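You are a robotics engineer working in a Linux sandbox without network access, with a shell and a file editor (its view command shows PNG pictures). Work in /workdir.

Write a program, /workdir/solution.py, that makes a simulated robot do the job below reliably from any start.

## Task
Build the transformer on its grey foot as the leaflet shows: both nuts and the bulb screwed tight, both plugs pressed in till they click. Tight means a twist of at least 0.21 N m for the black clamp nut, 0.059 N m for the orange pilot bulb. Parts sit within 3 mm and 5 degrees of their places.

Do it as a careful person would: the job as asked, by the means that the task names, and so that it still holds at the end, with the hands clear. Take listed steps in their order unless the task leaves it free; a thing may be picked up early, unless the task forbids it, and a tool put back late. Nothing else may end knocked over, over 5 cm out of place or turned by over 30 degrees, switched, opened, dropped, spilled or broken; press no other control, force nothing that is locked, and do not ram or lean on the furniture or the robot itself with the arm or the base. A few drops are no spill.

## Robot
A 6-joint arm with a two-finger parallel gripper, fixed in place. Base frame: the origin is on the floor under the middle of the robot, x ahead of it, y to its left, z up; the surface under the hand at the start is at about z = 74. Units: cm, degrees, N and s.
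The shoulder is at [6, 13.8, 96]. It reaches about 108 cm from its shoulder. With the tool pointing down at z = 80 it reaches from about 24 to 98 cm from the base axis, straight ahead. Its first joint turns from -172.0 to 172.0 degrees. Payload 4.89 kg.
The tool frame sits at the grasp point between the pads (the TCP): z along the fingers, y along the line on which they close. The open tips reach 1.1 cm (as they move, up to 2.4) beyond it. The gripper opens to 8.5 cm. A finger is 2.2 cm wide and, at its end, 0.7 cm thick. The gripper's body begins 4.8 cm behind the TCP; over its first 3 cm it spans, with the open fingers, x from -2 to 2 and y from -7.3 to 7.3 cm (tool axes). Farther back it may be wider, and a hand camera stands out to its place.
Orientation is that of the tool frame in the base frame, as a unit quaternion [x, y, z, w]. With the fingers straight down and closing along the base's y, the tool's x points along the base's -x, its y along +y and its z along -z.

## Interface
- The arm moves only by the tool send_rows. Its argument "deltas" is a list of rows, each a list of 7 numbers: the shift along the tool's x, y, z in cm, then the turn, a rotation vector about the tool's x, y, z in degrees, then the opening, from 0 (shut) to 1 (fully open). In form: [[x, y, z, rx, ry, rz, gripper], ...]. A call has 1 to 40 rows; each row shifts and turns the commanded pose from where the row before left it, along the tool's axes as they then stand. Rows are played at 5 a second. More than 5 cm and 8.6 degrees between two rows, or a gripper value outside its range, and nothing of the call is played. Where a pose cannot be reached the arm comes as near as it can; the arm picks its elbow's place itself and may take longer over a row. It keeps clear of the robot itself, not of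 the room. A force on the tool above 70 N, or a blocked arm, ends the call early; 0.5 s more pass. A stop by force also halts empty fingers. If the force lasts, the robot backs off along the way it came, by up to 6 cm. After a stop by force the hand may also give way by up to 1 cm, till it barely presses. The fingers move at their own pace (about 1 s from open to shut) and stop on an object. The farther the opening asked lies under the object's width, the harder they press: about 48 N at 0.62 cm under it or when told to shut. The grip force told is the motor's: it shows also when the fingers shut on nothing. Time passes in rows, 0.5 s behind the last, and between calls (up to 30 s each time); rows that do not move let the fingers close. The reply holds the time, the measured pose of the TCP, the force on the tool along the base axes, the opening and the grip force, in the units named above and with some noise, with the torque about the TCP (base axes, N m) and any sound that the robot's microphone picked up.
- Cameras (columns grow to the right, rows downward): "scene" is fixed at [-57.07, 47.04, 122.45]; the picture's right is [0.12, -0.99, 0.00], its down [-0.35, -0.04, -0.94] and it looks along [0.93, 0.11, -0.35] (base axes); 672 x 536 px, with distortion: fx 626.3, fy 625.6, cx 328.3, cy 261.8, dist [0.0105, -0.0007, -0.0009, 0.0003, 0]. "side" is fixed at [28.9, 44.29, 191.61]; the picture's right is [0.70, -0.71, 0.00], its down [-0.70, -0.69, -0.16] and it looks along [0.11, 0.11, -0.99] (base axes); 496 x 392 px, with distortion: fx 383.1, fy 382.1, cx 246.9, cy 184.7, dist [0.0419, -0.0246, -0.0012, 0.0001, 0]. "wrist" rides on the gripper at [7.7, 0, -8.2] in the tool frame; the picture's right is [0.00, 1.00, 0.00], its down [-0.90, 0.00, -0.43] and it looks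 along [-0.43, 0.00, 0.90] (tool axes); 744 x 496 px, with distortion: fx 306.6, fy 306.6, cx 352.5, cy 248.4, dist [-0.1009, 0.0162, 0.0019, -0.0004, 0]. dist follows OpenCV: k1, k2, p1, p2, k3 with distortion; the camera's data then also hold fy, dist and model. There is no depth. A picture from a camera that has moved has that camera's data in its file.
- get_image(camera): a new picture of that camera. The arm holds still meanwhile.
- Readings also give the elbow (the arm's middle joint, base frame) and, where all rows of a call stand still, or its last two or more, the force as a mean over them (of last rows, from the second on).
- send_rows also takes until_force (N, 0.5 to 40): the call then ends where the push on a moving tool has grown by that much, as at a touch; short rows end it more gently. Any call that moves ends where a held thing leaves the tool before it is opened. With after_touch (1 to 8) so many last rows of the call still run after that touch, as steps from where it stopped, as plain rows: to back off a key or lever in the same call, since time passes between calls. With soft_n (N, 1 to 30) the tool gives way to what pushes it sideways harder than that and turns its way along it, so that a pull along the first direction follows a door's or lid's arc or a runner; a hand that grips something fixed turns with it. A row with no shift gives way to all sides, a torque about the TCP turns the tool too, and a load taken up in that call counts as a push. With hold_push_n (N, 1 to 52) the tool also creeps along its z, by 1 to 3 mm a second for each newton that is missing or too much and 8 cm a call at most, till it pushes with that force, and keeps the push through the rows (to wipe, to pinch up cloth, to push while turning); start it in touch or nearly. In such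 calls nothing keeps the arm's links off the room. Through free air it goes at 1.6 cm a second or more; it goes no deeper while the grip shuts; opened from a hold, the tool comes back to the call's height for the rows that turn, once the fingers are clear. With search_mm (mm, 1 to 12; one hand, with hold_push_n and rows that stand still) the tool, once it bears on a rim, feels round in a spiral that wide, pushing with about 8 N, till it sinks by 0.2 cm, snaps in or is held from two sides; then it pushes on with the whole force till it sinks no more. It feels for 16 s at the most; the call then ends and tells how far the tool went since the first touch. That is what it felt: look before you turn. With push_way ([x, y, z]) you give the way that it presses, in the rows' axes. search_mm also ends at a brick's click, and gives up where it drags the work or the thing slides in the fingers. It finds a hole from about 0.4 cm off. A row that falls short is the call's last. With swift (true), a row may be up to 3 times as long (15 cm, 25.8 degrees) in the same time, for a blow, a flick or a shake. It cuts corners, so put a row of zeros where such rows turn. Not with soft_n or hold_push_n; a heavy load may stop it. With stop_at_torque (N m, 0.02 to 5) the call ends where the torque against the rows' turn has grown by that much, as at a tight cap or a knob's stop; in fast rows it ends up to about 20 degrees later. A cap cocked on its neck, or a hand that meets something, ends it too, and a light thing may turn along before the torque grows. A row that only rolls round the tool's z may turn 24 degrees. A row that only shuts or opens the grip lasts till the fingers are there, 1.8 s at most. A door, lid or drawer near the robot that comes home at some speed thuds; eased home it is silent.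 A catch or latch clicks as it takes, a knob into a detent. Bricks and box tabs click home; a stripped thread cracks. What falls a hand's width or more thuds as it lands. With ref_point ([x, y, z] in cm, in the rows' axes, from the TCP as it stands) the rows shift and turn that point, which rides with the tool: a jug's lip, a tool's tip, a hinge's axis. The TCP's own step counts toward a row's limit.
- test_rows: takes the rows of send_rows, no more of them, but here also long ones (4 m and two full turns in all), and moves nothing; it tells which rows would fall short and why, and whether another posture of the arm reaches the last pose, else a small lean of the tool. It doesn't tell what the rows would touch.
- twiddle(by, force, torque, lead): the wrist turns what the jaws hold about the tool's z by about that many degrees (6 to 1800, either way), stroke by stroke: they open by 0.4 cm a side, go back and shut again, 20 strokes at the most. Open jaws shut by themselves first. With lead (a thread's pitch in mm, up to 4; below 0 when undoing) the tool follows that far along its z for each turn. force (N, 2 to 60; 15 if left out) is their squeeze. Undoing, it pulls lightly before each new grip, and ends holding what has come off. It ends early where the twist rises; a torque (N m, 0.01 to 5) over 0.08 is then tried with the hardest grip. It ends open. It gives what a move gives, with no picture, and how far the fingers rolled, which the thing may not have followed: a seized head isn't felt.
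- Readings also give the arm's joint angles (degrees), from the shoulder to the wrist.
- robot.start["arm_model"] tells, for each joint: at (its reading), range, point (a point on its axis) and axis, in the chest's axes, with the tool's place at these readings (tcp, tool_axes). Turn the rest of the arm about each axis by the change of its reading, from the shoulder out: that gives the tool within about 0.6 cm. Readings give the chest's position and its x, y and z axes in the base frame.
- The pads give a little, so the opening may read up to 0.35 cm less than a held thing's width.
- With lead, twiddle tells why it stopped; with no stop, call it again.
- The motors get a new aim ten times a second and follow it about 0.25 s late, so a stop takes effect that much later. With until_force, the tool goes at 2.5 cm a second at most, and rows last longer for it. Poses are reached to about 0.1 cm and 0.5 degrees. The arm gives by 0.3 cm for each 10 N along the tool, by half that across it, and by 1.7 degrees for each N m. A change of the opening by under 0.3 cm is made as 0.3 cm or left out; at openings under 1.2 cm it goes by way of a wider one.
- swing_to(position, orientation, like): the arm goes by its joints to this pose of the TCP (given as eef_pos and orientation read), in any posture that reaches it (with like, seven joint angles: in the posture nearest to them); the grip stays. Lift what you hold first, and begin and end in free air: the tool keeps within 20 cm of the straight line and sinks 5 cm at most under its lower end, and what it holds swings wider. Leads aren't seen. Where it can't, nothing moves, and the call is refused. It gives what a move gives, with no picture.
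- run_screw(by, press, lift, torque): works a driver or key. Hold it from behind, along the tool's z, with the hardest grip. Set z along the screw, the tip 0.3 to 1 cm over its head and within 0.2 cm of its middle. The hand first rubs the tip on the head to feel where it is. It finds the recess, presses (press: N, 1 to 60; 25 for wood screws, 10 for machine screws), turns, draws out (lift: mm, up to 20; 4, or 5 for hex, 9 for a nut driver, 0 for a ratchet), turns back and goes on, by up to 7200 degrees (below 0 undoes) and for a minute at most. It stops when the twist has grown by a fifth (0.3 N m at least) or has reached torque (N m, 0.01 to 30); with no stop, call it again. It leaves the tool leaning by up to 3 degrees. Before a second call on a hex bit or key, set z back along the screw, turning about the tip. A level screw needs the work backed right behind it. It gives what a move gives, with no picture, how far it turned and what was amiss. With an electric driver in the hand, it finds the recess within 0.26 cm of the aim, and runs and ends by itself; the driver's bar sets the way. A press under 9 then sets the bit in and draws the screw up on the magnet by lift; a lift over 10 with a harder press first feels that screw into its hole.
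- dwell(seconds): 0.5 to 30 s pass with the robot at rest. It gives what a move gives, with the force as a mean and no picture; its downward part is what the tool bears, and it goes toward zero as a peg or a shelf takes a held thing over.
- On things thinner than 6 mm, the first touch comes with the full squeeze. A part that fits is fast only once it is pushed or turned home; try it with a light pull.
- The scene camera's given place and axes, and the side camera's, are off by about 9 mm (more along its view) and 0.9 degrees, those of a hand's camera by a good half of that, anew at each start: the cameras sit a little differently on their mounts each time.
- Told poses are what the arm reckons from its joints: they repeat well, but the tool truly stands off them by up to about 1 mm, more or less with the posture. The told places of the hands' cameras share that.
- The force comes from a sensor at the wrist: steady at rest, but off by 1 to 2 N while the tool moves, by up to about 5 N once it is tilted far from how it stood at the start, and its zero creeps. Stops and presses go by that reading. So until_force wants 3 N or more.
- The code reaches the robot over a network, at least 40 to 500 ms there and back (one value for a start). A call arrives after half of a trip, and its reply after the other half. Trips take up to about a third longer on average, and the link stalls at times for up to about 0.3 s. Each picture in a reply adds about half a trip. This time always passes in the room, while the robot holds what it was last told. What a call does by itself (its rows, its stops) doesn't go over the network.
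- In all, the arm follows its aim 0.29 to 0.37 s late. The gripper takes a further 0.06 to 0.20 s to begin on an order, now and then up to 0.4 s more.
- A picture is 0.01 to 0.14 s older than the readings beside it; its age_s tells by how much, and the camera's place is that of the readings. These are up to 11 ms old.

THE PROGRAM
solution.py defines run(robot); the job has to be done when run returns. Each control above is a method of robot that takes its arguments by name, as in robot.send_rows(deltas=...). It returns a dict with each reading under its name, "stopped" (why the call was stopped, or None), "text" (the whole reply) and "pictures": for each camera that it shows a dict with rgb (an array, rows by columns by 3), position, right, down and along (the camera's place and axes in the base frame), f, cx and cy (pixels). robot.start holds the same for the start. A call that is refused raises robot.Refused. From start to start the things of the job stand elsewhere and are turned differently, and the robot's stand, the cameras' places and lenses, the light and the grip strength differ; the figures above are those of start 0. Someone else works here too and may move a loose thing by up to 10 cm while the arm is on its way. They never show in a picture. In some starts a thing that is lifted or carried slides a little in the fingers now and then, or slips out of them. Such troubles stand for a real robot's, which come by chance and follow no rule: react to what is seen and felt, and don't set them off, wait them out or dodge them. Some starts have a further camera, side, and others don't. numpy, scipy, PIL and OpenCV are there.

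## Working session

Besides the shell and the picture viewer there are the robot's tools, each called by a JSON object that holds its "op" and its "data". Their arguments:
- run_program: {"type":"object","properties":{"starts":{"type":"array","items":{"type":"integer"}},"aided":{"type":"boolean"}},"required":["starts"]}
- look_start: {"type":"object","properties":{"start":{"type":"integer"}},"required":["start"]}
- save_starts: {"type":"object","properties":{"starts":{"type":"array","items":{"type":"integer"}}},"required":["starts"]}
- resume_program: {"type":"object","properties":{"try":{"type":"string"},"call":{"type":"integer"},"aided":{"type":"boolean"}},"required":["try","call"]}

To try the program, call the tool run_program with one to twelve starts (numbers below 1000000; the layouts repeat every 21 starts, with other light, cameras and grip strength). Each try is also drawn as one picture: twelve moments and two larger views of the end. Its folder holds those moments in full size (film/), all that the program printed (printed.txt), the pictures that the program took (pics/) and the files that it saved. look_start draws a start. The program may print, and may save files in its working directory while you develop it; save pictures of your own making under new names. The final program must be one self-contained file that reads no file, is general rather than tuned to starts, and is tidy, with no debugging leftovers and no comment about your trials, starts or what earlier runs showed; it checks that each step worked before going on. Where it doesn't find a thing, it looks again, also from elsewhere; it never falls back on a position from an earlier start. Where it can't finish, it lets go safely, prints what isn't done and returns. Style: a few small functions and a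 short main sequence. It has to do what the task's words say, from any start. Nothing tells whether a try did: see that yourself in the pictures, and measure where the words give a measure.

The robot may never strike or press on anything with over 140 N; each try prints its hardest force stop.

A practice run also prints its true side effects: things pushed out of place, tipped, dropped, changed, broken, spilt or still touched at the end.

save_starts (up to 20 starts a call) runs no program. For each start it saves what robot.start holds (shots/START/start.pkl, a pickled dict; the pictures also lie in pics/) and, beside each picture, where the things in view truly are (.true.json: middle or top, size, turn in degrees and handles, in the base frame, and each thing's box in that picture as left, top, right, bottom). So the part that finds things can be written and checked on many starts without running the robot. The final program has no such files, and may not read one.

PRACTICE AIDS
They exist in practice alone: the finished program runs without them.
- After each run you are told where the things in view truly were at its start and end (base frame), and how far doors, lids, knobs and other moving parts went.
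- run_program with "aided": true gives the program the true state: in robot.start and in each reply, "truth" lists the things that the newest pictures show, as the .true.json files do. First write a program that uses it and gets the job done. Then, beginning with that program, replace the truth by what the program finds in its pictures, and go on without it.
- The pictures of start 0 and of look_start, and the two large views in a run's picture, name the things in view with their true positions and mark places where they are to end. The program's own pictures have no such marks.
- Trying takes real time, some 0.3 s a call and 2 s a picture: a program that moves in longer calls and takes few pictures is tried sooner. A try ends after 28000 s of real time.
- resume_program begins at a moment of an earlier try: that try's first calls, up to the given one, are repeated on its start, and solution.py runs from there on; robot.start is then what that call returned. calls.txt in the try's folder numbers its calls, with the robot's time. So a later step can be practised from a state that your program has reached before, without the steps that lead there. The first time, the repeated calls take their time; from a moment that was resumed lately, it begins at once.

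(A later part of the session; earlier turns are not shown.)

```bash
cd /workdir && cat src/e_arm.py src/f_world.py src/c_parts.py; cat dev/devrun.py dev/sum.py dev/ed.py build.py
```

```text
from d_fit import *

# ---------------------------------------------------------------- the arm

SHOULDER = np.array([6.0, 0.0, 96.0])
UPPER_ARM, FOREARM, WRIST = 42.5, 39.2, (13.35, 10.0, 24.2)
LOWEST, HIGHEST = np.array([[-100, -90, 1, -60, 15, -168], [118, 105, 156, 265, 165, 168]])
BALLS = np.array([7.5] * 2 + [4.8] * 19)
OPEN, BENT = 8.52, 11.0      # the full opening, and the least bend that plans leave in the elbow


def upright_plane(q1):
    """Directions along and across the plane in which the arm works."""
    c, s, o = np.cos(q1), np.sin(q1), np.zeros_like(q1)
    return np.concatenate([c, s, o], -1), np.concatenate([-s, c, o], -1)


def joints_for(tools):
    """Joint angles for tool poses; the elbow reads 0 where the arm is too short."""
    x, z, wrist = tools[..., :3, 0], tools[..., :3, 2], tools[..., :3, 3] - WRIST[2] * tools[..., :3, 2] - SHOULDER
    east, north = wrist[..., :1], wrist[..., 1:2]
    q1 = np.arctan2(north, east) - np.arcsin(np.minimum(WRIST[0] / np.hypot(east, north), 1))
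    ahead, across = upright_plane(q1)
    link = unit(np.cross(z, across))
    far, high = (dot(wrist - WRIST[1] * link, axis) for axis in (ahead, UP))
    q3 = np.arccos(np.clip((far ** 2 + high ** 2 - UPPER_ARM ** 2 - FOREARM ** 2) / (2 * UPPER_ARM * FOREARM), -1, 1))
    q2 = np.arctan2(far, high) - np.arctan2(FOREARM * np.sin(q3), UPPER_ARM + FOREARM * np.cos(q3))
    q4 = q2 + q3 + np.arctan2(dot(link, UP), dot(link, ahead))
    q6 = np.arctan2(dot(x, np.cross(link, z)), -dot(x, link))
    return np.degrees(np.concatenate([q1, q2, q3, q4, np.arccos(np.clip(dot(z, across), -1, 1)), q6], -1))


def posture(joints):
    """Tool poses for rows of joint angles, and the middles of balls that cover the arm."""
    q1, q2, q3, q4, q5, q6 = np.radians(joints).T[..., None]
    ahead, across = upright_plane(q1)
    elbow = SHOULDER + UPPER_ARM * (np.sin(q2) * ahead + np.cos(q2) * UP)
    end = elbow + FOREARM * (np.sin(q2 + q3) * ahead + np.cos(q2 + q3) * UP)
    link = np.cos(q4 - q2 - q3) * ahead + np.sin(q4 - q2 - q3) * UP
    wrist = end + WRIST[0] * across + WRIST[1] * link
    z = np.cos(q5) * across + np.sin(q5) * np.cross(across, link)
    x = np.sin(q6) * np.cross(link, z) - np.cos(q6) * link
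    tools = np.tile(np.eye(4), (len(x), 1, 1))
    tools[:, :3] = np.stack([x, np.cross(z, x), z, wrist + WRIST[2] * z], -1)
    balls = [elbow + 13 * across, elbow, *(elbow + (end - elbow) * share for share in np.linspace(0.1, 1, 10)),
             *(end + step * across for step in (-2, 3, 7, 11)), *(wrist - step * link for step in (11, 7, 3, -1)), wrist - 2 * z]
    return tools, np.stack(balls, 1)


def allowed(joints):
    """Within the joints' ranges and clear of the robot's own mast."""
    return ((joints > LOWEST) & (joints < HIGHEST)).all(-1) & (joints[..., 1] > -5 - 0.27 * (102 - joints[..., 0]))


def sweep(a, b):
    """Joint angles in small steps from a to b."""
    return np.linspace(a, b, 2 + int(np.max(np.abs(b - a) / (2, 2, 3, 4, 4, 8))))


class Arm:
    def __init__(self, robot):
        self.robot, self.reading, self.opening = robot, robot.start, OPEN
        self.error, self.mounts, self.idle_force = np.eye(4), [], 0

    @property
    def told(self):
        return pose(self.reading["eef_pos"], Rotation.from_quat(self.reading["orientation"]).as_matrix())

    @property
    def pose(self):
        return self.told @ self.error

    def picture(self):
        """A picture of the hand's camera. From here on the tool's pose is reckoned so that it agrees with the camera's."""
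        picture = self.robot.get_image(camera="wrist")["pictures"]["wrist"]
        self.mounts.append(inv(self.told) @ camera_pose(picture))
        self.error = self.mounts[-1] @ inv(np.mean(self.mounts[:20], axis=0))
        self.idle_force = self.reading["ft_force"][2]       # pictures are taken in free air
        return picture

    @property
    def width(self):
        return self.reading["gripper_width"]

    def grips(self):
        return self.width > 1 and self.reading["grip_force"] > 5

    def call(self, control, **arguments):
        try:
            self.reading = getattr(self.robot, control)(**arguments)
        except self.robot.Refused as refusal:
            raise Trouble(f"the robot refused a call: {refusal}") from refusal
        return self.reading

    def rows(self, start, poses, pace=1.0):
        """Rows through the poses; at pace 1 they are as long as the robot takes them."""
        poses = [start, *poses]
        lengths = [np.max(np.divide(gap(a, b), (4.6 * pace, 8 * pace))) + 1e-6 for a, b in zip(poses, poses[1:])]
        marks = np.cumsum([0, *lengths])
        places = np.interp(np.linspace(0, marks[-1], int(marks[-1]) + 2), marks, range(len(poses)))
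        path = [blend(poses[int(p)], poses[min(int(p) + 1, len(poses) - 1)], p % 1) for p in places]
        return [[*(inv(a) @ b)[:3, 3], *turn_between(a, b)] for a, b in zip(path, path[1:])]

    def play(self, rows, **options):
        """Sends rows; tells whether all of them ran."""
        for i in range(0, len(rows), 40):
            deltas = [[*map(float, row), float(np.clip(self.opening / OPEN, 0, 1))] for row in rows[i:i + 40]]
            reading = self.call("send_rows", deltas=deltas, **options)
            if reading["stopped"] or any(key.startswith("out of reach") for key in reading):
                return False
        return True

    def move(self, *poses, pace=1.0, rest=1, **options):
        return self.play(self.rows(self.pose, poses, pace) + [[0] * 6] * rest, **options)

    def go(self, *poses, **options):
        if not self.move(*poses, **options):
            raise Trouble(f"the arm stopped on its way: {self.reading['stopped'] or 'out of reach'}")

    def set_fingers(self, opening):
        self.opening = opening
        self.play([[0] * 6] * 2)
from e_arm import *

# ---------------------------------------------------------------- free space and plans

WALLS = [block((-150, 150), (12, 30), (0, 120)), block((64.5, 90), (-120, 30), (0, 120)),
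         block((-150, 150), (-25.5, 30), (63.5, 120)), block((-150, 150), (9, 30), (50, 120)),
         block((-150, 150), (-200, -66), (-3, -1))]
PROP = np.array([(x, y, z) for x in (-21, 21) for y, z in ((-9.65, 0), (4.4, 26.5), (9.7, 0))])
ROOM = Body([*WALLS, PROP])                             # walls, cupboard, floor and leaflet, in the leaflet's axes
TIGHT_ROOM = Body([*WALLS, PROP * (0.87, 1, 1)])        # the same where the leaflet's edge may be brushed
APPROACH, MOST_LEAN = 5.0, 68


@lru_cache(None)
def hand_points(width):
    """Points on the hand at this opening, each with the room it needs."""
    points = []
    for i, corners in enumerate(hand_solids(width)):
        hull, (step, room) = ConvexHull(corners), ((0.8, 0.12), (1.3, 0.35), (1.9, 0.8))[(i > 1) + (i > 7)]
        points += [(*p, room) for p, _ in Shape.hull_skin(hull, step)] + [(*p, room) for p in corners[hull.vertices]]
        if i < 2:
            points += [(*e[0], room) for e in Shape.hull_edges(hull, 0.5)]
    return np.array(points)


def load_points(thing, grasp):
    """Points on a held thing, in the tool's axes, each with the room it needs."""
    points = apply(inv(grasp), np.vstack([thing.shape.corners[::4], thing.shape.edge[::6]]))
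    return np.c_[points, np.full(len(points), 0.2)]


def lowest(tools, points):
    return (tools[:, 2, :3] @ points[:, :3].T - points[:, 3]).min(1) + tools[:, 2, 3]


def room_at(places, needs, obstacles):
    spare = np.minimum(places[..., 2] - BENCH - needs, 2)
    needs = np.broadcast_to(needs, spare.shape)
    for body, T in obstacles:
        local = apply(inv(T), places)
        near = (np.abs(local - body.middle) < body.half + 2 + needs[..., None]).all(-1)
        if near.any():
            spare[near] = np.minimum(spare[near], body.distance(local[near]) - needs[near])
    return spare.min(-1)


def room_for(tools, points, obstacles):
    """The room to spare, up to 2 cm, for the arm and the points that ride with the tool; below 0 out of reach."""
    joints = joints_for(tools)
    spare = np.full(len(tools), -1.0)
    able = allowed(joints) & (np.linalg.norm(tools[:, :2, 3] - SHOULDER[:2], axis=1) > 19)
    if able.any():
        places = points[:, :3] @ tools[able, :3, :3].transpose(0, 2, 1) + tools[able, None, :3, 3]
        spare[able] = np.min([room_at(places, points[:, 3], obstacles), room_at(posture(joints[able])[1], BALLS, obstacles),
                              np.maximum((joints[able, 2] - BENT) / 4, -0.5)], axis=0)
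    return spare


def route(start, goal, points, obstacles, floor):
    """Poses of a short free way that keeps above the floor except at its ends; None if there is none."""
    ends = joints_for(np.array([start, goal]))
    steps = [*itertools.product((3, 6, 10, 15, 21), (0,), (0,)), *itertools.product((8, 16), (14,), (-50, 0, 50))]
    above = [moved(T, UP * rise - heading(bearing(T[:3, 3]) + way) * pull) for T in (start, goal) for rise, pull, way in steps]
    upright = [(q1, q2, q3, q2 + q3, 90, q6) for q1, *_, q6 in ends for q2, q3 in ((-2, 108), (-4, 122), (12, 104))]
    stops = np.vstack([joints_for(np.array(above)), upright])
    stops = np.vstack([ends, stops[room_for(posture(stops)[0], points, obstacles) > 0.5]])
    places = posture(stops)[0][:, :3, 3]
    costs = (np.abs(stops[:, None] - stops) / (4, 5, 8, 8, 8, 8)).max(-1) + np.linalg.norm(places[:, None] - places, axis=2) / 5 + 1
    at_ends = np.clip(room_for(np.array([start, goal]), points, obstacles), -0.9, 0.6)

    @lru_cache(None)
    def leg(i, j):
        tools = posture(sweep(stops[i], stops[j]))[0][1:]
        away = tools[:, None, :3, 3] - places[:2]
        needed = np.minimum((at_ends - 0.05 + 0.2 * np.linalg.norm(away, axis=2)).min(1), 1.5)
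        low = (lowest(tools, points) < floor) & (np.linalg.norm(away[..., :2], axis=2).min(1) > 5)
        return None if low.any() or (room_for(tools, points, obstacles) < needed).any() else tools

    while True:
        before, way = dijkstra(costs, indices=0, return_predecessors=True)[1], [1]
        if before[1] < 0:
            return None
        while way[0]:
            way.insert(0, before[way[0]])
        blocked = next((pair for pair in zip(way, way[1:]) if leg(*pair) is None), None)
        if blocked is None:
            return [T for pair in zip(way, way[1:]) for T in leg(*pair)][:-1] + [goal]
        costs[blocked] = 0


@dataclass(eq=False)
class Grasp:
    pose: np.ndarray        # of the tool, in the thing's axes
    width: float
    opening: float
    cost: float


@lru_cache(None)
def grasps(thing, scant):
    """Ways to hold a thing: from any side of a grip, deep or shallow, the fingers opened wide or barely.

    The scant ones are many more and take it by as little as an edge.
    """
    bites = [(1.1, 0, 0), (0.7, 0, 0.1), (0.4, 0, 0.5), (0, 0, 1.5), (-0.3, 0, 3)]
    bites += [(bite, side * (1.1 - bite), cost) for bite, cost in ((0.55, 0.7), (0.35, 1.4)) for side in (1, -1)]
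    angles, twists, spares = np.arange(0, 360, 7.5), (0,), ((1.6, 0), (0.7, 1))
    if scant:
        bites = [(bite, aside, 0) for bite in (0.6, 0, -0.3, -0.6) for aside in (-1, -0.5, 0, 0.5, 1)]
        angles, twists, spares = np.arange(0, 360, 3.75), (0, -7.5, 7.5), ((0.6, 0),)
    pad = np.array(list(itertools.product(np.linspace(-0.95, 0.95, 11), (0,), np.linspace(-2.05, -0.15, 11))))
    dent, found = min(0.2, thing.squeeze / 4), []
    for (rank, (point, closing, width)), twist, angle, side in itertools.product(enumerate(thing.grips), twists, angles, (1, -1)):
        along = X if closing[2] else UP
        grip = pose(point) @ turn(z=twist) @ pose(axes=np.c_[np.cross(side * closing, along), side * closing, along]) @ turn(y=angle)
        for (bite, aside, cost), (spare, risk) in itertools.product(bites, spares):
            tool, points = grip @ shift(aside, 0, bite - 1.1 - 0.94 * finger_drop(width)), hand_points(width + spare)
            touch = min(np.sum(thing.shape.distance(apply(grip, pad + (aside, y, bite))) < 0) for y in (width / 2 - dent, dent - width / 2))
            if touch >= (7 if scant else 11) and (thing.shape.distance(apply(tool, points[:, :3])) > points[:, 3]).all():
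                found.append(Grasp(tool, width, width + spare, cost + risk + (abs(point[0]) + rank + abs(twist)) / 10 + scant * 36 / touch))
    return found


def holds(grasp, places, lean):
    """(cost, index) of the places at which the arm reaches a thing by this grasp within the lean, cheapest first."""
    tools = places @ grasp.pose
    leans = slant(-tools[:, :3, 2])
    if leans.min() > lean:
        return []
    joints = joints_for(tools)
    able = (leans <= lean) & allowed(joints) & (joints[:, 2] > BENT) & (lowest(tools, hand_points(grasp.width)) > BENCH)
    costs = (leans / 45) ** 2 + (joints[:, 5] / 250) ** 2 + (slant(tools[:, :3, 1]) - 90) ** 2 / 400 + 14 / joints[:, 2].clip(1)
    return sorted((costs[i], i) for i in np.flatnonzero(able))


def hidden(point, tool, obstacles):
    """Whether something stands between the hand's camera and a point."""
    return any(body.hides(apply(inv(T), [point]), apply(inv(T), (tool @ MOUNT)[:3, 3]))[0] for body, T in obstacles)


def plans(thing, starts, goals, lean, obstacles, scant=False):
    """Ways to take a thing from one of the starts to one of the goals, best first: (grasp, start, goal)."""
    places = np.array([T @ twin for T in (*starts, *goals) for twin in thing.twins])
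    count = len(thing.twins) * len(starts)

    def drawback(grasp, i):
        tool, middle, lift = places[i] @ grasp.pose, apply(places[i], thing.shape.middle), UP * (2.5 + thing.entry * (i >= count))
        if any(np.linalg.norm(tool[:3, 3] - place) < 0.7 for place in thing.missed):
            return np.inf
        nearing = np.array([tool @ shift(z=-back) for back in (0, 2, APPROACH)])
        for tools, width in ((nearing, grasp.opening), (np.array([tool, moved(tool, lift)]), grasp.width)):
            if room_for(tools, hand_points(width), obstacles).min() < 0:
                return np.inf
        if i < count:
            return 0.5 * hidden(middle, nearing[-1], obstacles)
        return 1.5 * hidden(middle + lift - 2 * UP, moved(tool, lift - 2 * UP), obstacles)

    queue, rated = [], set()
    for grasp in grasps(thing, scant) if goals else ():
        picks = holds(grasp, places[:count], MOST_LEAN)
        puts = picks and [(2 * cost, count + i) for cost, i in holds(grasp, places[count:], lean)]
        if puts:
            own = grasp.cost + thing.failures * CHANCE.random()
            heapq.heappush(queue, (own + picks[0][0] + puts[0][0], id(grasp), own, grasp, picks, puts))
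    while queue and len(rated) < 4000:
        *_, own, grasp, picks, puts = heapq.heappop(queue)
        options = next((options for options in (puts, picks) if (grasp, options[0][1]) not in rated), None)
        if options:
            cost, i = options.pop(0)
            rated.add((grasp, i))
            bisect.insort(options, (cost + drawback(grasp, i), i))
        else:
            yield grasp, places[picks.pop(0)[1]], places[puts[0][1]]
        if picks and picks[0][0] + puts[0][0] < np.inf:
            heapq.heappush(queue, (own + picks[0][0] + puts[0][0], id(grasp), own, grasp, picks, puts))


def detours(thing, spot, goals, obstacles):
    """Ways to put a thing down on the spot so that it can go to a goal from there."""
    for up in thing.rests:
        places = [resting(thing, up, spot, yaw) for yaw in range(0, 360, 30)]
        onward = {start.tobytes(): start for _, start, _ in itertools.islice(plans(thing, places, goals, thing.lean, obstacles), 40)}
        yield from itertools.islice(plans(thing, [thing.pose], [*onward.values()], MOST_LEAN, obstacles), 4)


def fetches(thing, spot, obstacles):
    """Ways to bring a thing to the spot at all, lying as it best can."""
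    for (scant, room), up in itertools.product(((False, ROOM), (True, ROOM), (True, TIGHT_ROOM)), thing.rests):
        places = [resting(thing, up, spot, yaw) for yaw in range(0, 360, 30)]
        yield from itertools.islice(plans(thing, [thing.pose], places, MOST_LEAN, [(room, obstacles[0][1]), *obstacles[1:]], scant), 4)


def resting(thing, up, spot, yaw):
    """The pose of a thing that lies on a spot with this direction of it up."""
    T = turn(z=yaw) @ pose(axes=Rotation.align_vectors([UP], [up])[0].as_matrix())
    middle, lowest = apply(T, thing.shape.middle), apply(T, thing.shape.corners)[:, 2].min()
    return moved(T, spot - np.r_[middle[:2], lowest])


def settled(thing):
    """A thing's pose, laid flat where it differs from that by less than pictures can tell."""
    ups = np.array([(thing.pose @ twin)[:3, :3] @ up for twin in thing.twins for up in thing.rests])
    up, middle = ups[slant(ups).argmin()], shift(*thing.middle)
    if np.radians(slant(up)) * thing.shape.radius > 0.2 or thing.name == "bulb":
        return thing.pose
    return middle @ turn(*np.degrees(np.cross(up, UP))) @ inv(middle) @ thing.pose


def plane(T, xs, ys):
    """A grid of points in the ground plane of a pose."""
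    return apply(T, np.stack(np.meshgrid(xs, ys, 0, indexing="ij"), -1)[:, :, 0])


def free_spot(obstacles, leaflet, near, whim=0):
    """A bare place on the bench within easy reach; whim varies the choice."""
    spots = plane(leaflet, range(-44, 45, 2), range(-52, -20, 2)).reshape(-1, 3) * (1, 1, 0) + BENCH * UP
    corners = [apply(T, body.skin)[:, :2] for body, T in obstacles[1:]]
    room = np.minimum(cKDTree(np.vstack(corners)).query(spots[:, :2])[0], 13) + whim * CHANCE.random(len(spots))
    x, y, _ = (spots - SHOULDER).T
    strain = np.abs(np.hypot(x, y) - 56) / 5 + (np.abs(np.degrees(np.arctan2(y, x)) - 22) - 90).clip(0)
    return spots[np.argmax(room - strain - np.linalg.norm(spots - near, axis=1) / 25)]


def viewpoints(point, distance, here, earlier):
    """Tool poses from which the hand's camera sees a point; near ones with a fresh line of sight come first."""
    outward, sight = bearing(point - SHOULDER), np.array([-np.sin(np.radians(20)), 0, np.cos(np.radians(20))])
    leans = [(0, 0), (0, -20), *itertools.product((-45, 0, 45), (20, 40))]
    tools = np.array([pose(point) @ turn(z=outward + way) @ turn(y=180 - lean) @ turn(z=roll) @ pose(-MOUNT[:3, 3] - distance * sight)
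                      for way, lean in leans for roll in range(0, 360, 30)])
    lines = unit((tools @ MOUNT)[:, :3, 3] - point)
    costs = np.abs(joints_for(tools) - joints_for(here)).max(1) / 100 + (slant(lines) / 45) ** 2 + slant(-tools[:, :3, 2]) / 60
    for view in earlier:
        costs += 4 * np.clip(1 - np.linalg.norm(lines - unit(view.eye - point), axis=1) / 0.6, 0, 1)
    return tools[np.argsort(costs)]
from b_shapes import *

# ---------------------------------------------------------------- the kit

X, Y = np.eye(3)[:2]
POST, SLOT = 8.2, 1.0
GLASS = 2.2     # the middle of the bulb's glass, over its foot
LEDGES = 1.8, 5.6, 9.0, 11.6     # heights on the transformer at which a loose part may come to lie
STANDS = (-7.5, -11.5), (0.5, -11.5), (7.5, -6)


@dataclass(eq=False)
class Thing:
    name: str
    shape: Shape
    twins: tuple = (np.eye(4),)     # turns that leave it looking the same
    rests: tuple = (UP,)            # its directions that may point up when it lies loose, the usual one first
    grips: tuple = ()               # (point, closing direction, width)
    base: "Thing" = None            # what it is built onto
    seat: np.ndarray = None         # its pose on the base
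    entry: float = 0.0              # how far it slides down into the seat
    lean: float = 25.0              # how far the hand may lean at the seat
    play: float = 0.24              # how far beside its place it may show once it is seated
    rise: float = 0.0               # how far over its seat it stands before it is pressed or screwed home
    torque: float = 0.0             # N m at which it counts as tight
    pinch: float = 0.0              # the height on it of the finger tips that screw it
    squeeze: float = 9.0            # how far under its width the fingers are told to go
    stands: tuple = ()              # its poses in the wooden stands of the right board
    pose: np.ndarray = None
    moving: bool = False
    built: bool = False
    failures: int = 0
    missed: tuple = ()              # places of the tool from which it could not be gripped

    @property
    def middle(self):
        return apply(self.pose, self.shape.middle)


def spins(count, flip=False):
    return tuple(turn(z=i * 360 / count) @ turn(x=x) for x in (0, 180)[:1 + flip] for i in range(count))


def foot_shape():
    walls = frame((-6, 6, -5.4, 3.6), (-4.53, 4.53, SLOT - 1.03, SLOT + 1.03), (1.8, 3.75))
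    posts = [lathe(*profile, x=x, y=SLOT) for x in (-POST, POST)
             for profile in (((0.8, 1.8), (0.8, 12.2)), ((0.4, 12.2), (0.4, 14.48), (0.28, 14.6)))]
    return Shape([("grey", s) for s in (block(11, 6.5, (0, 1.8), 0.4), *walls)] + [("iron", s) for s in posts], step=0.4)


def core_shape():
    leg = np.vstack([block((2.5, 4.5), 1, (2, 7.6)), block((2.66, 4.34), 0.84, (2, 7.8))])
    return Shape([("iron", s) for s in (block(4.5, 1, (0, 2)), leg, leg * (-1, 1, 1))], crease=35)


def coil_shape(colour):
    layers = (colour, 2.3, (0, 0.44)), ("copper", 2.19, (0.44, 4.76)), (colour, 2.3, (4.76, 5.2))
    solids = [(c, s) for c, half, z in layers for s in frame((-half, half) * 2, (-1.05, 1.05) * 2, z)]
    return Shape(solids + [(colour, block(2.3, (-6.2, -2.3), (0, 1.8)))],
                 rims=[(ring(0.19, 1.8, x, -5, sides=10), UP) for x in (-0.95, 0.95)])


def plug_shape(colour, *more, rims=()):
    pins = [("steel", lathe((0.19, 0), (0.19, -1.1), (0.09, -1.4), x=x, sides=12)) for x in (-0.95, 0.95)]
    return Shape([(colour, block(1.8, 0.91, (0, 1.81), 0.17)), *pins, *more], rims, step=0.15)


def make_kit():
    """The foot and its parts in the order of the leaflet."""
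    foot = Thing("foot", foot_shape(), built=True)
    core = Thing("core", core_shape(), spins(2), (UP, Y, X), [((3.5, 0, 6.6), Y, 2), ((3.5, 0, 6.2), X, 2), ((0, 0, 1), Y, 2)],
                 foot, shift(0, SLOT, 1.8), 1.95)
    blue, red = (Thing(colour + " coil", coil_shape(colour), rests=(UP, X, -X, -Y, -UP), base=core, seat=shift(x, 0, 2), entry=5.8,
                       grips=[((0, 0, 3.8), X, 4.6), ((0, 0, 3.8), Y, 4.6), ((0, 0, 1.4), X, 4.6)])
                 for colour, x in (("blue", -3.5), ("red", 3.5)))
    yoke = Thing("yoke", Shape([("iron", block(4.5, 1, 1))]), [t @ turn(x=x) for t in spins(2, True) for x in (0, 90)],
                 (UP, X), [((0, 0, 0), Y, 2)], core, shift(z=8.8))
    lips = [block(1.79, (1.07, 1.59), (0.05, 0.8)) * (1, side, 1) for side in (-1, 1)]
    saddle = Thing("saddle", Shape([("black", s) for s in (block(1.79, 1.59, (0.8, 1.33)), *lips)], step=0.2), spins(2),
                   (UP, X, Y, -UP), [((0, 0, 0.7), Y, 3.2), ((0, 0, 0.7), X, 3.6)], yoke, shift(z=0.2), 0.8, squeeze=0.35)
    holes = [(ring(0.42, 0.5 * side, x), side * UP) for x in (-POST, POST) for side in (-1, 1)]
    bar = Thing("bar", Shape([("steel", block(9.7, 1.21, 0.5))], holes, step=0.3), spins(2, True), (UP, Y),
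                [((0, 0, 0), Y, 2.4)], foot, shift(0, SLOT, 12.7), 2.4)
    knob = Shape([("black", lathe((1.5, -0.45), (1.5, 0.8), sides=12)), ("black", lathe((0.9, -0.8), (0.9, -0.45)))],
                 [(ring(0.41, 0.8 * side), side * UP) for side in (-1, 1)], step=0.2)
    nuts = [Thing("nut", knob, spins(12), (UP, X, -UP), [((0, 0, 0), Y, 2.9), ((0, 0, 0), heading(75), 3)],
                  foot, shift(x, SLOT, 14), 1.4, 40, 0.4, rise=0.76, torque=0.21, pinch=-0.45)
            for x in (-POST, POST)]
    socket = plug_shape("white", ("brass", lathe((0.8, 1.8), (0.8, 2.8))), rims=[(ring(0.5, 2.8), UP)])
    plug, holder = (Thing(name, shape, spins(2), (Y, X, -UP), [((0, 0, 0.9), X, 3.6), ((0, 0, 0.9), Y, 1.8)],
                          coil, shift(0, -5, 1.8), 1.4, 62, 0.5, rise=0.58, stands=[shift(*at, 2.5) for at in STANDS[:2]])
                    for name, shape, coil in (("plug", plug_shape("yellow"), blue), ("holder", socket, red)))
    glass = lathe((0.48, 1.25), (0.905, 1.71), (0.905, 2.7), (0.67, 3.29), (0.27, 3.55))
    bulb = Thing("bulb", Shape([("steel", lathe((0.37, 0.02), (0.45, 0.14), (0.45, 1.25))), ("orange", glass)], step=0.15),
                 spins(24), (X,), [*(((0, 0, z), X, 1.8) for z in (GLASS, 2.6, 1.75)), ((0, 0, 1.775), UP, 3.55)],
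                 holder, shift(z=1.8), 1.03, 62, 0.5, rise=0.5, torque=0.059, pinch=2.05, squeeze=0.28,
                 stands=[shift(*STANDS[2], 0.9)])
    return foot, [core, blue, red, yoke, saddle, bar, *nuts, plug, holder, bulb]


def make_boards():
    """The left and the right board with what is fixed on them."""
    plank = block(12.5, 16, (0, 0.9))
    rests = [block((x - 0.3, x + 0.3), (10, 14), (0.9, 1.7)) for x in (-5.4, 5.4)]
    stands = [block((x - w, x + w), (y - 1.1, y + 1.1), (0.9, top)) for (x, y), w, top in zip(STANDS, (2, 2, 1.1), (2.5, 2.5, 2))]
    holes = [ring(0.26, 2.5, x + side, y, sides=10) for x, y in STANDS[:2] for side in (-0.95, 0.95)] + [ring(0.5, 2, *STANDS[2])]
    return [Thing("board", Shape([("wood", s) for s in (plank, *rests)], step=0.6)),
            Thing("board", Shape([("wood", s) for s in (plank, *stands)], [(hole, UP) for hole in holes], step=0.4))]
import sys,traceback; sys.path.insert(0,'/workdir/dev')
from logged import *
from i_job import *
def state(cell): return dict(fix=cell.fix,poses=[(t.pose,t.built) for t in (cell.foot,*cell.parts,cell.leaflet,*cell.boards)],in_hand=cell.in_hand,gripped=cell.gripped,held=cell.held and cell.parts.index(cell.held),opening=cell.arm.opening,mounts=cell.arm.mounts[:20],error=cell.arm.error)
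def restore(cell,S):
    cell.fix=S['fix']; cell.gripped=cell.in_hand=S.get('in_hand'); cell.felt=np.zeros(3); cell.held=None if S.get('held') is None else cell.parts[S['held']]; cell.arm.opening=S.get('opening',8.5)
    cell.arm.mounts=list(S.get('mounts',[MOUNT]*20)); cell.arm.error=S.get('error',np.eye(4))
    for t,(p,b) in zip((cell.foot,*cell.parts,cell.leaflet,*cell.boards),S['poses']): t.pose,t.built=p,b
def run(robot):
    import cfg
    robot=Logged(robot); cell=Cell(robot); states={}; t0=time.time()
    robot.state=lambda:state(cell)
    def mark(name): robot.tag=name; states[robot.n]=state(cell); print('==',name,robot.n,'t=%.0f'%(time.time()-t0))
    try:
        if robot.start['clock']>1:
            restore(cell,load(cfg.RESUME[0])['states'][cfg.RESUME[1]]); robot.n=cfg.RESUME[1]
        else: look_round(cell); print('found',*(f'{p.name} {apply(p.pose,p.shape.middle).round(1) if p.pose is not None else None};' for p in (cell.foot,*cell.parts,cell.leaflet,*cell.boards)))
        cfg.job(cell,mark)
        mark('end')
    except Exception as e: traceback.print_exc(file=sys.stdout); print('!',repr(e))
    robot.save(states=states)
# sum.py PREFIX: one compact line per step of each run
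import sys,glob,re,numpy as np
for d in sorted(glob.glob(f'/workdir/runs/{sys.argv[1]}*')):
    out=d.split('/')[-1]+':'; t=''
    for l in open(d+'/log.txt'):
        l=l.rstrip(); w=l.split()
        if l.startswith('=='): out+=f" | {l[3:7].strip()}@{w[-2]}"; t=w[-1]
        elif l.startswith('take'): out+=' '+{'None':'B','board':'S'}.get(w[-1],'')+'L'+re.search(r'lean (\d+)',l)[1]
        elif l.startswith('down to'): out+=f' d{float(w[-1]):.1f}' if abs(float(w[-1]))>.22 else ''
        elif l.startswith('drag'): out+=' DRAG'
        elif l.startswith('searched'): out+=f' s{float(w[-1]):.1f}'
        elif l.startswith('rocked'): out+=f' r{float(w[-1]):.1f}'
        elif l.startswith('   slid'): out+=' slid' if float(w[2])>float(w[1])+.15 else f' low{w[1]}'
        elif l.startswith('   felt'): out+=' f'+re.findall(r'-?\d+\.\d*',l)[2]
        elif l.startswith('sits'):
            v=[float(x) for x in re.findall(r'-?\d+\.\d*',l)]; o=np.hypot(*v[:2]); out+=f' off{o:.2f}'*int(o>.14)+f' sh{v[6]}'*int(v[6]<.68)+f' yaw{v[5]:.0f}'*int(abs(v[5])>3 and 'nut' not in l and 'bulb' not in l)
        elif l.startswith('   pull'): out+=f' PULL{w[1]}'
        elif l.startswith('   lean'): v=[float(x) for x in re.findall(r'-?\d+\.\d*',l)]; out+=f' LEAN{np.hypot(*v[:2]):.2f}'*int(np.hypot(*v[:2])>.15)
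        elif l.startswith('   twist'): out+=f' T{w[1]}'
        elif l.startswith('locate'):
            v=[float(x) for x in re.findall(r'-?\d+\.\d*',l)]
            if len(v)<4 or v[0]<.45 or max(map(abs,v[1:]))>1: out+=f' ({l[7:]})'
        elif l.startswith('watch'):
            v=[float(x) for x in re.findall(r'-?\d+\.\d*',l)]; out+=f' W{np.hypot(*v[-3:-1]):.2f}'*int(np.hypot(*v[-3:-1])>.06)
        elif l.startswith(('follow wide','!','No view')): out+=f'\n      [{l[:100]}]'
        elif 'heard' in l and "'snap'" not in l: out+=' HEARD'+l.split("'heard':")[1][:20]
    print(out,t)
def sub(path, a, b):
    path='/workdir/'+path; s=open(path).read(); assert s.count(a)==1,(path,a,s.count(a)); open(path,'w').write(s.replace(a,b))
def between(path,a,b,new):
    path='/workdir/'+path; s=open(path).read(); i=s.index(a); j=s.index(b,i) if b else len(s); open(path,'w').write(s[:i]+new+s[j:])
A,B,C,D,E,F,G,H,I=('src/'+n+'.py' for n in 'a_geometry b_shapes c_parts d_fit e_arm f_world g_find h_cell i_job'.split())
# build.py final|dev : writes solution.py
import sys,glob,re
if sys.argv[1]=='dev':
    open('/workdir/solution.py','w').write("import sys; sys.path.insert(0,'/workdir/dev')\nfrom devrun import run\n"); sys.exit()
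out=open('/workdir/src/header.txt').read()
for f in sorted(glob.glob('/workdir/src/?_*.py')):
    s=re.sub(r'^from [a-i]_\w+ import \*\n','\n',open(f).read())
    out+=s
out=''.join(l for l in out.splitlines(True) if not l.rstrip().endswith('# dbg')).replace('"! Trouble','"Trouble')
open('/workdir/solution.py','w').write(out)
```

```bash
cd /workdir && ls runs | tail -40; for d in runs/045_*; do echo == $d; head -30 $d/printed.txt; done
```

```text
040_start843619
040_start857848
040_start879123
040_start879330
040_start932455
041_start380298
042_start124410
042_start161363
042_start208121
042_start221014
042_start311047
042_start338910
042_start714753
042_start760962
042_start815324
042_start90990
042_start916831
042_start986102
043_start90990
044_start208260
044_start247982
044_start267130
044_start281559
044_start385321
044_start395914
044_start409803
044_start499207
044_start561496
044_start751193
044_start850475
044_start98669
045_start21730
045_start586415
045_start678444
045_start773420
045_start788624
045_start81652
045_start877055
045_start940538
045_start969434
== runs/045_start21730

== runs/045_start586415
! Trouble: there is no way to take the bulb.
! Trouble: the bulb is not to be found.
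! Trouble: the bulb is not to be found.

== runs/045_start678444

== runs/045_start773420
! Trouble: there is no way to take the bulb.
! Trouble: there is no way to take the bulb.
! Trouble: there is no way to take the bulb.

== runs/045_start788624

== runs/045_start81652

== runs/045_start877055

== runs/045_start940538

== runs/045_start969434
```

```bash
cd /workdir && for d in runs/045_*; do s=${d##*start}; echo == $d layout $((s%21)); grep -v "^   ledge" $d/log.txt | cut -c1-170 | head -24; done
```

```text
== runs/045_start21730 layout 16
  #1 5s 17  p=4.18 51.90 103.99 F=0.4 1.1 -0.2 M=-0.06 0.12 0.04 w=8.51/0  
  #2 pic 3 
  #3 7s 8  p=28.77 46.72 104.07 F=1.0 1.1 0.2 M=-0.22 0.06 -0.01 w=8.51/0  
  #4 pic 4 
  #5 10s 8  p=48.07 30.55 104.04 F=0.8 0.4 0.8 M=-0.11 0.07 -0.02 w=8.51/0  
  #6 pic 5 
far bulb 0.3 [93.06 51.87 76.28]
   reach 101.5 [93.29 51.83 75.9 ] 0.0 (4, 3)
  #7 19s 25  p=89.24 48.12 87.11 F=1.1 1.2 1.3 M=-0.12 0.22 0.02 w=6.05/0  
  #8 pic 6 
   glimpse 0.02
watch False [0. 0. 0.]
  #9 23s 14  p=39.63 55.50 97.71 F=0.0 1.1 0.1 M=-0.17 0.15 0.00 w=8.51/0  
  #10 pic 7 
  #11 26s 12  p=33.55 59.44 96.41 F=0.6 0.1 0.3 M=0.01 0.03 0.02 w=8.51/0  
  #12 pic 8 
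  #13 28s 7  p=44.18 67.26 96.36 F=-1.0 -1.2 -0.0 M=0.03 -0.08 0.01 w=8.51/0 q3=25.3/25.3  
  #14 pic 9 
  #15 32s 15  p=39.80 55.62 89.80 F=0.5 0.7 0.3 M=-0.09 0.11 0.01 w=8.51/0  
  #16 pic 10 
  #17 36s 14  p=41.84 59.32 90.47 F=-0.1 -0.4 -0.7 M=0.06 -0.04 0.00 w=8.51/0  
  #18 pic 11 
  #19 41s 9  p=28.43 38.00 100.23 F=-0.3 -0.3 -0.1 M=-0.10 -0.01 -0.01 w=8.51/0  
  #20 pic 12 
== runs/045_start586415 layout 11
  #1 4s 15  p=-0.40 51.64 103.98 F=-0.1 0.0 0.3 M=-0.07 -0.05 -0.01 w=8.53/0  
  #2 pic 3 
  #3 7s 8  p=24.66 48.38 103.98 F=0.9 -0.6 0.2 M=-0.07 0.03 -0.01 w=8.53/0  
  #4 pic 4 
  #5 10s 8  p=45.22 34.13 103.99 F=0.7 -0.5 -0.4 M=-0.09 0.00 -0.04 w=8.53/0  
  #6 pic 5 
far bulb 0.18 [74.56 75.41 74.  ]
  #7 16s 8  p=34.62 54.27 97.96 F=0.2 1.2 0.1 M=-0.07 0.09 0.00 w=8.53/0  
  #8 pic 6 
  #9 19s 10  p=40.31 60.45 97.21 F=-0.2 1.3 0.1 M=-0.14 0.04 0.06 w=8.53/0  
  #10 pic 7 
  #11 24s 18  p=36.53 62.49 97.23 F=-0.3 1.3 -0.2 M=-0.20 0.00 0.08 w=8.53/0  
  #12 pic 8 
  #13 26s 8  p=31.88 55.23 89.84 F=0.3 -0.3 -0.1 M=0.05 0.04 0.00 w=8.53/0  
  #14 pic 9 
  #15 30s 12  p=35.76 56.74 90.41 F=-0.2 0.6 -0.3 M=-0.09 -0.05 -0.02 w=8.53/0  
  #16 pic 10 
  #17 35s 8  p=21.30 37.68 100.31 F=-0.4 -0.1 -0.1 M=-0.07 0.01 0.00 w=8.53/0  
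  #18 pic 11 
  #19 38s 12  p=-9.02 43.09 99.63 F=-0.1 0.8 -0.8 M=-0.13 0.05 -0.02 w=8.53/0  
  #20 pic 12 
  #21 41s 8  p=-3.95 67.25 100.19 F=0.1 1.3 0.1 M=-0.04 0.00 0.01 w=8.53/0  
  #22 pic 13 
  #23 44s 8  p=22.38 66.91 100.24 F=0.7 0.5 -0.2 M=-0.11 0.02 -0.01 w=8.53/0  
== runs/045_start678444 layout 18
  #1 4s 16  p=52.34 23.61 104.00 F=-0.6 0.7 0.0 M=0.00 -0.06 0.02 w=8.51/0  
  #2 pic 3 
  #3 7s 8  p=57.90 -0.94 103.90 F=-0.0 0.5 -0.1 M=-0.16 -0.02 -0.05 w=8.51/0  
  #4 pic 4 
  #5 10s 8  p=51.40 -25.17 103.97 F=-0.9 0.4 -0.7 M=-0.16 -0.08 -0.07 w=8.51/0  
  #6 pic 5 
far bulb 0.24 [93.67 40.07 75.18]
  #7 17s 12  p=67.87 9.66 98.09 F=-0.8 0.5 0.0 M=-0.04 -0.09 0.01 w=8.51/0  
  #8 pic 6 
  #9 21s 10  p=76.98 10.02 96.81 F=-0.8 0.1 0.8 M=-0.04 -0.12 0.02 w=8.51/0  
  #10 pic 7 
  #11 24s 13  p=61.35 18.64 94.71 F=-0.5 1.1 -0.5 M=-0.10 -0.09 -0.13 w=8.51/0  
  #12 pic 8 
  #13 29s 15  p=65.00 4.73 87.46 F=0.8 -0.5 0.2 M=0.00 -0.05 0.16 w=8.51/0  
  #14 pic 9 
  #15 32s 7  p=61.68 9.85 87.47 F=0.0 0.3 0.3 M=-0.05 -0.06 -0.05 w=8.51/0  
  #16 pic 10 
  #17 37s 9  p=43.74 23.34 99.58 F=-1.1 0.5 -0.3 M=-0.04 -0.08 -0.02 w=8.51/0  
  #18 pic 11 
  #19 40s 8  p=45.65 47.94 99.60 F=0.0 0.4 0.3 M=0.08 -0.01 0.09 w=8.51/0  
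  #20 pic 12 
  #21 43s 9  p=74.63 45.99 99.52 F=0.6 0.3 0.3 M=0.06 -0.07 0.04 w=8.51/0  
  #22 pic 13 
  #23 46s 8  p=79.45 21.75 100.19 F=-0.7 -0.2 0.1 M=-0.08 -0.06 0.01 w=8.51/0  
== runs/045_start773420 layout 11
  #1 4s 15  p=-0.15 51.63 103.91 F=-1.2 -0.3 0.3 M=0.01 -0.06 -0.06 w=8.51/0  
  #2 pic 3 
  #3 6s 8  p=24.84 48.50 104.09 F=-0.6 -0.7 0.2 M=0.02 -0.12 -0.06 w=8.51/0  
  #4 pic 4 
  #5 9s 8  p=45.35 33.95 104.15 F=-0.1 -0.8 0.6 M=-0.05 -0.08 -0.03 w=8.51/0  
  #6 pic 5 
far bulb 0.37 [76.4  79.18 74.16]
   reach 106.2 [76.8  79.21 73.33] -1.2 (4, 3)
  #7 18s 24  p=73.80 74.73 84.57 F=-1.1 -0.5 0.7 M=-0.05 -0.15 -0.17 w=6.05/0  
  #8 pic 6 
   glimpse 1.12
  #9 22s dwell seconds=3 p=73.81 74.72 84.57 F=-1.6 -0.6 0.4 M=-0.02 -0.17 -0.17 w=6.05/0  
  #10 pic 7 
   glimpse 1.12
watch (4.1, array([76.33, 77.45, 74.89])) [ 1.1   2.22 -0.  ]
   reach 110.1 [79.17 82.29 74.17] -2.0 (4, 3)
  #11 24s 3  p=77.30 79.23 77.79 F=-1.3 -0.5 0.9 M=-0.09 -0.09 -0.14 w=6.05/0 q3=14.3/14.2  
  #12 25s 2 until_force=8 p=77.57 79.75 77.37 F=-1.1 -1.8 0.5 M=0.04 -0.09 -0.04 w=6.05/0 q3=1.1/0.0  {'out of reach, approached as far as the arm can': 'row 1 (row 1: jo
  #13 27s 2  p=77.58 79.75 77.37 F=-1.2 -1.6 0.6 M=0.01 -0.09 -0.07 w=1.48/0 q3=1.2/0.0  
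   reach 110.1 [79.17 82.29 74.17] -2.0 (4, 3)
  #14 28s 4  p=76.20 77.59 85.20 F=-1.4 -1.1 0.8 M=-0.09 -0.06 -0.10 w=5.96/0 q3=33.3/33.2  
  #15 pic 8 
   glimpse 1.09
  #16 32s dwell seconds=3 p=76.21 77.59 85.19 F=-0.8 -0.5 0.8 M=-0.08 -0.06 -0.11 w=5.96/0 q3=33.3/33.2  
== runs/045_start788624 layout 11
  #1 4s 15  p=-0.51 51.56 103.98 F=-1.1 -0.2 0.7 M=0.02 -0.15 -0.06 w=8.51/0  
  #2 pic 3 
  #3 7s 8  p=24.49 48.68 104.01 F=-0.6 -0.5 0.6 M=-0.04 -0.13 -0.03 w=8.51/0  
  #4 pic 4 
  #5 9s 8  p=45.13 34.23 104.09 F=-0.3 -0.2 0.9 M=-0.12 -0.08 0.00 w=8.51/0  
  #6 pic 5 
far bulb 0.5 [75.57 77.27 74.73]
   reach 104.3 [75.97 77.29 73.93] -0.19 (4, 2)
  #7 19s 24  p=73.41 73.08 85.75 F=-1.1 1.1 1.8 M=-0.30 0.00 -0.07 w=6.04/0  
  #8 pic 6 
   glimpse 1.22
  #9 23s dwell seconds=3 p=73.42 73.07 85.76 F=-1.0 0.9 1.8 M=-0.33 0.02 -0.08 w=6.04/0  
  #10 pic 7 
   glimpse 1.17
watch (4.2, array([77.22, 79.4 , 74.89])) [ 0.83  0.84 -0.  ]
   reach 109.4 [79.44 81.12 74.17] -2.0 (4, 3)
  #11 25s 4  p=77.70 78.25 77.86 F=-1.3 1.1 2.6 M=-0.42 0.07 -0.12 w=6.04/0 q3=19.1/18.9  
  #12 26s 2 until_force=8 p=78.20 79.13 77.08 F=-1.5 0.9 2.2 M=-0.36 0.01 -0.12 w=6.04/0 q3=1.5/0.0  {'out of reach, approached as far as the arm can': 'row 1 (row 1: joi
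  #13 29s 2  p=78.22 79.13 77.16 F=-1.1 0.6 2.3 M=-0.31 0.04 -0.05 w=2.17/23 q3=3.3/3.0  
  #14 30s 3 until_force=16 p=78.23 79.13 79.62 F=-1.3 0.9 1.4 M=-0.31 0.00 -0.12 w=2.17/23 q3=11.3/11.0  
  #15 34s 15  p=35.69 59.06 97.98 F=-0.6 -0.1 -0.1 M=-0.10 -0.01 0.01 w=2.17/22  
  #16 pic 8 
  #17 37s 8  p=38.91 46.49 95.08 F=-1.8 -0.3 1.3 M=-0.11 -0.18 -0.14 w=2.17/23  
  #18 pic 9 
== runs/045_start81652 layout 4
  #1 4s 14  p=6.91 52.04 103.97 F=0.2 0.0 0.5 M=-0.01 -0.03 -0.02 w=8.52/0  
  #2 pic 3 
  #3 7s 8  p=31.28 45.57 104.04 F=0.5 0.3 0.7 M=-0.09 -0.07 -0.06 w=8.52/0  
  #4 pic 4 
  #5 10s 8  p=49.50 28.28 103.94 F=0.6 -0.4 0.2 M=-0.07 0.02 -0.02 w=8.52/0  
  #6 pic 5 
far bulb 0.27 [84.68 64.9  75.7 ]
   reach 102.1 [84.5  65.25 75.1 ] 0.0 (4, 3)
  #7 20s 24  p=81.04 61.10 86.29 F=-0.3 1.3 1.3 M=-0.16 0.05 -0.12 w=6.04/0  
  #8 pic 6 
   glimpse 0.27
watch False [0. 0. 0.]
  #9 24s 11  p=45.82 53.74 97.55 F=-0.4 -0.4 0.2 M=-0.01 0.09 0.01 w=8.52/0  
  #10 pic 7 
  #11 28s 12  p=40.18 58.30 96.33 F=0.1 0.5 0.1 M=-0.07 0.07 -0.05 w=8.52/0  
  #12 pic 8 
  #13 32s 12  p=42.19 51.01 95.94 F=0.2 0.7 0.9 M=-0.17 0.12 -0.02 w=8.52/0  
  #14 pic 9 
  #15 36s 15  p=51.20 60.48 89.69 F=0.1 -1.0 -0.9 M=0.06 0.10 -0.02 w=8.52/0  
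  #16 pic 10 
  #17 40s 11  p=49.09 53.01 89.67 F=0.1 -0.3 0.6 M=-0.02 0.03 0.01 w=8.52/0  
  #18 pic 11 
  #19 45s 7  p=33.93 39.51 100.05 F=-0.4 -1.1 0.1 M=0.01 0.03 0.00 w=8.52/0  
  #20 pic 12 
== runs/045_start877055 layout 11
  #1 4s 15  p=-1.24 51.48 104.06 F=-0.5 0.4 -0.9 M=0.00 -0.10 -0.05 w=8.52/0  
  #2 pic 3 
  #3 8s 8  p=23.75 48.89 103.96 F=-0.1 0.5 -0.8 M=-0.10 -0.12 -0.07 w=8.52/0  
  #4 pic 4 
  #5 11s 8  p=44.68 34.82 104.10 F=0.6 -0.0 -0.5 M=-0.05 -0.01 -0.03 w=8.52/0  
  #6 pic 5 
far bulb 0.31 [76.32 78.38 74.41]
   reach 105.5 [76.71 78.28 73.61] -0.61 (4, 3)
  #7 21s 24  p=73.84 73.72 84.77 F=0.0 0.8 -0.7 M=-0.03 -0.06 -0.10 w=6.04/0  
  #8 pic 6 
   glimpse 1.12
  #9 26s dwell seconds=3 p=73.84 73.71 84.78 F=-0.2 0.5 -0.6 M=0.01 -0.10 -0.09 w=6.04/0  
  #10 pic 7 
   glimpse 1.06
watch (5.1, array([77.82, 80.2 , 74.89])) [ 0.7  -0.15 -0.  ]
   reach 108.6 [79.61 79.78 74.17] -2.0 (4, 3)
  #11 28s 3  p=77.75 76.97 77.88 F=0.4 0.4 -0.7 M=0.02 -0.04 -0.02 w=6.04/0 q3=25.5/25.5  
  #12 31s 2 until_force=8 p=78.77 78.54 77.03 F=-0.1 0.5 -1.0 M=0.05 -0.10 -0.08 w=6.04/0 q3=2.6/4.8  {'the forearm leant on something, up to 17 N': ''}
  #13 33s 2  p=78.73 78.59 76.98 F=-0.1 0.9 -1.1 M=-0.02 -0.07 -0.13 w=1.92/18 q3=0.9/4.2  {'the forearm leant on something, up to 24 N': ''}
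  #14 35s 3 until_force=16 p=78.79 78.67 78.98 F=0.1 0.4 -1.3 M=0.09 -0.09 -0.04 w=1.92/17 q3=8.9/8.9  {'the forearm leant on something, up to 18 N': ''}
  #15 40s 15  p=36.09 59.97 98.09 F=-0.9 0.1 -0.6 M=-0.11 -0.10 0.00 w=1.92/17  
  #16 pic 8 
  #17 43s 8  p=39.26 47.26 94.93 F=-1.4 0.6 -0.7 M=-0.06 -0.14 -0.15 w=1.92/17  
  #18 pic 9 
== runs/045_start940538 layout 11
  #1 4s 15  p=-2.10 51.36 104.00 F=-0.2 -0.5 0.2 M=0.07 -0.01 -0.01 w=8.53/0  
  #2 pic 3 
  #3 7s 8  p=22.93 49.25 104.02 F=0.9 -0.4 -0.0 M=0.08 -0.01 0.01 w=8.53/0  
  #4 pic 4 
  #5 10s 8  p=44.00 35.53 103.97 F=0.7 -0.4 0.4 M=-0.03 0.02 0.00 w=8.53/0  
  #6 pic 5 
far bulb 0.34 [75.54 77.98 75.02]
   reach 104.7 [75.95 77.88 74.28] 0.0 (4, 2)
  #7 19s 24  p=73.38 73.67 86.02 F=0.9 -0.0 0.9 M=-0.04 0.12 0.10 w=6.05/0  
  #8 pic 6 
   glimpse 1.17
  #9 24s dwell seconds=3 p=73.38 73.66 86.02 F=0.9 -0.5 0.5 M=-0.04 0.14 0.12 w=6.05/0  
  #10 pic 7 
   glimpse 1.13
watch (4.4, array([77.41, 80.01, 74.89])) [ 0.64 -0.1  -0.  ]
   reach 108.2 [79.17 79.69 74.17] -1.0 (4, 3)
  #11 26s 4  p=77.27 76.79 77.91 F=0.3 -0.6 0.5 M=-0.04 0.08 0.07 w=6.05/0 q3=28.4/28.4  
  #12 28s 2 until_force=8 p=78.45 78.63 76.99 F=-0.4 -0.7 0.2 M=-0.01 0.00 -0.01 w=6.05/0 q3=6.8/8.0  {'the forearm leant on something, up to 20 N': ''}
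  #13 30s 2  p=78.40 78.70 77.06 F=0.1 -0.4 0.5 M=-0.03 0.06 0.04 w=2.24/29 q3=6.0/7.9  {'the forearm leant on something, up to 21 N': ''}
  #14 32s 3 until_force=16 p=78.39 78.62 78.88 F=-0.9 0.6 -0.8 M=-0.01 -0.09 -0.16 w=2.24/28 q3=13.0/12.9  {'the forearm leant on something, up to 21 N': ''}
  #15 36s 15  p=35.55 59.47 97.95 F=0.2 -0.2 -0.4 M=-0.05 0.11 0.01 w=2.24/29  
  #16 pic 8 
  #17 39s 8  p=38.95 46.60 95.07 F=0.5 -0.1 -0.0 M=-0.03 0.06 0.00 w=2.24/28  
  #18 pic 9 
== runs/045_start969434 layout 11
  #1 4s 15  p=-1.27 51.47 104.04 F=0.3 0.3 0.8 M=-0.04 0.08 0.05 w=8.52/0  
  #2 pic 3 
  #3 8s 8  p=23.83 49.03 103.93 F=1.0 -0.3 0.5 M=-0.05 0.07 0.05 w=8.52/0  
  #4 pic 4 
  #5 11s 8  p=44.64 34.68 103.90 F=0.6 -1.4 0.9 M=0.07 -0.02 0.04 w=8.52/0  
  #6 pic 5 
far bulb 0.3 [75.64 77.45 74.37]
   reach 104.5 [76.03 77.57 73.7 ] -0.42 (4, 2)
  #7 21s 24  p=73.38 73.32 85.42 F=0.9 -0.4 3.4 M=-0.26 0.22 0.20 w=6.04/0  
  #8 pic 6 
   glimpse 1.02
  #9 25s dwell seconds=3 p=73.39 73.31 85.42 F=0.8 -0.7 3.4 M=-0.27 0.25 0.22 w=6.04/0  
  #10 pic 7 
   glimpse 1.14
watch (4.7, array([78.15, 80.18, 74.89])) [ 0.66 -0.16 -0.  ]
   reach 108.7 [79.92 79.75 74.17] -2.0 (4, 3)
  #11 28s 4  p=78.03 76.89 77.81 F=0.7 -0.6 4.4 M=-0.43 0.27 0.22 w=6.04/0 q3=24.8/24.6  
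  #12 30s 2 until_force=8 p=78.91 78.36 76.64 F=1.2 -0.6 3.6 M=-0.34 0.27 0.25 w=6.04/0 q3=2.0/2.2  {'out of reach, approached as far as the arm can': 'row 1 (row 1: join
  #13 32s 2  p=78.92 78.36 76.66 F=1.1 -0.8 3.8 M=-0.30 0.26 0.26 w=3.4/38 q3=2.0/1.9  
  #14 34s 3 until_force=16 p=78.97 78.28 79.10 F=1.1 -0.1 3.2 M=-0.35 0.24 0.18 w=3.4/37 q3=11.6/11.3  
  #15 39s 16  p=35.38 60.13 98.17 F=-0.5 -0.8 -0.1 M=-0.02 0.03 -0.01 w=3.4/38  
  #16 pic 8 
  #17 42s 8  p=38.66 47.25 95.00 F=0.1 1.0 1.4 M=-0.26 0.02 0.12 w=3.4/37  
  #18 pic 9 
```

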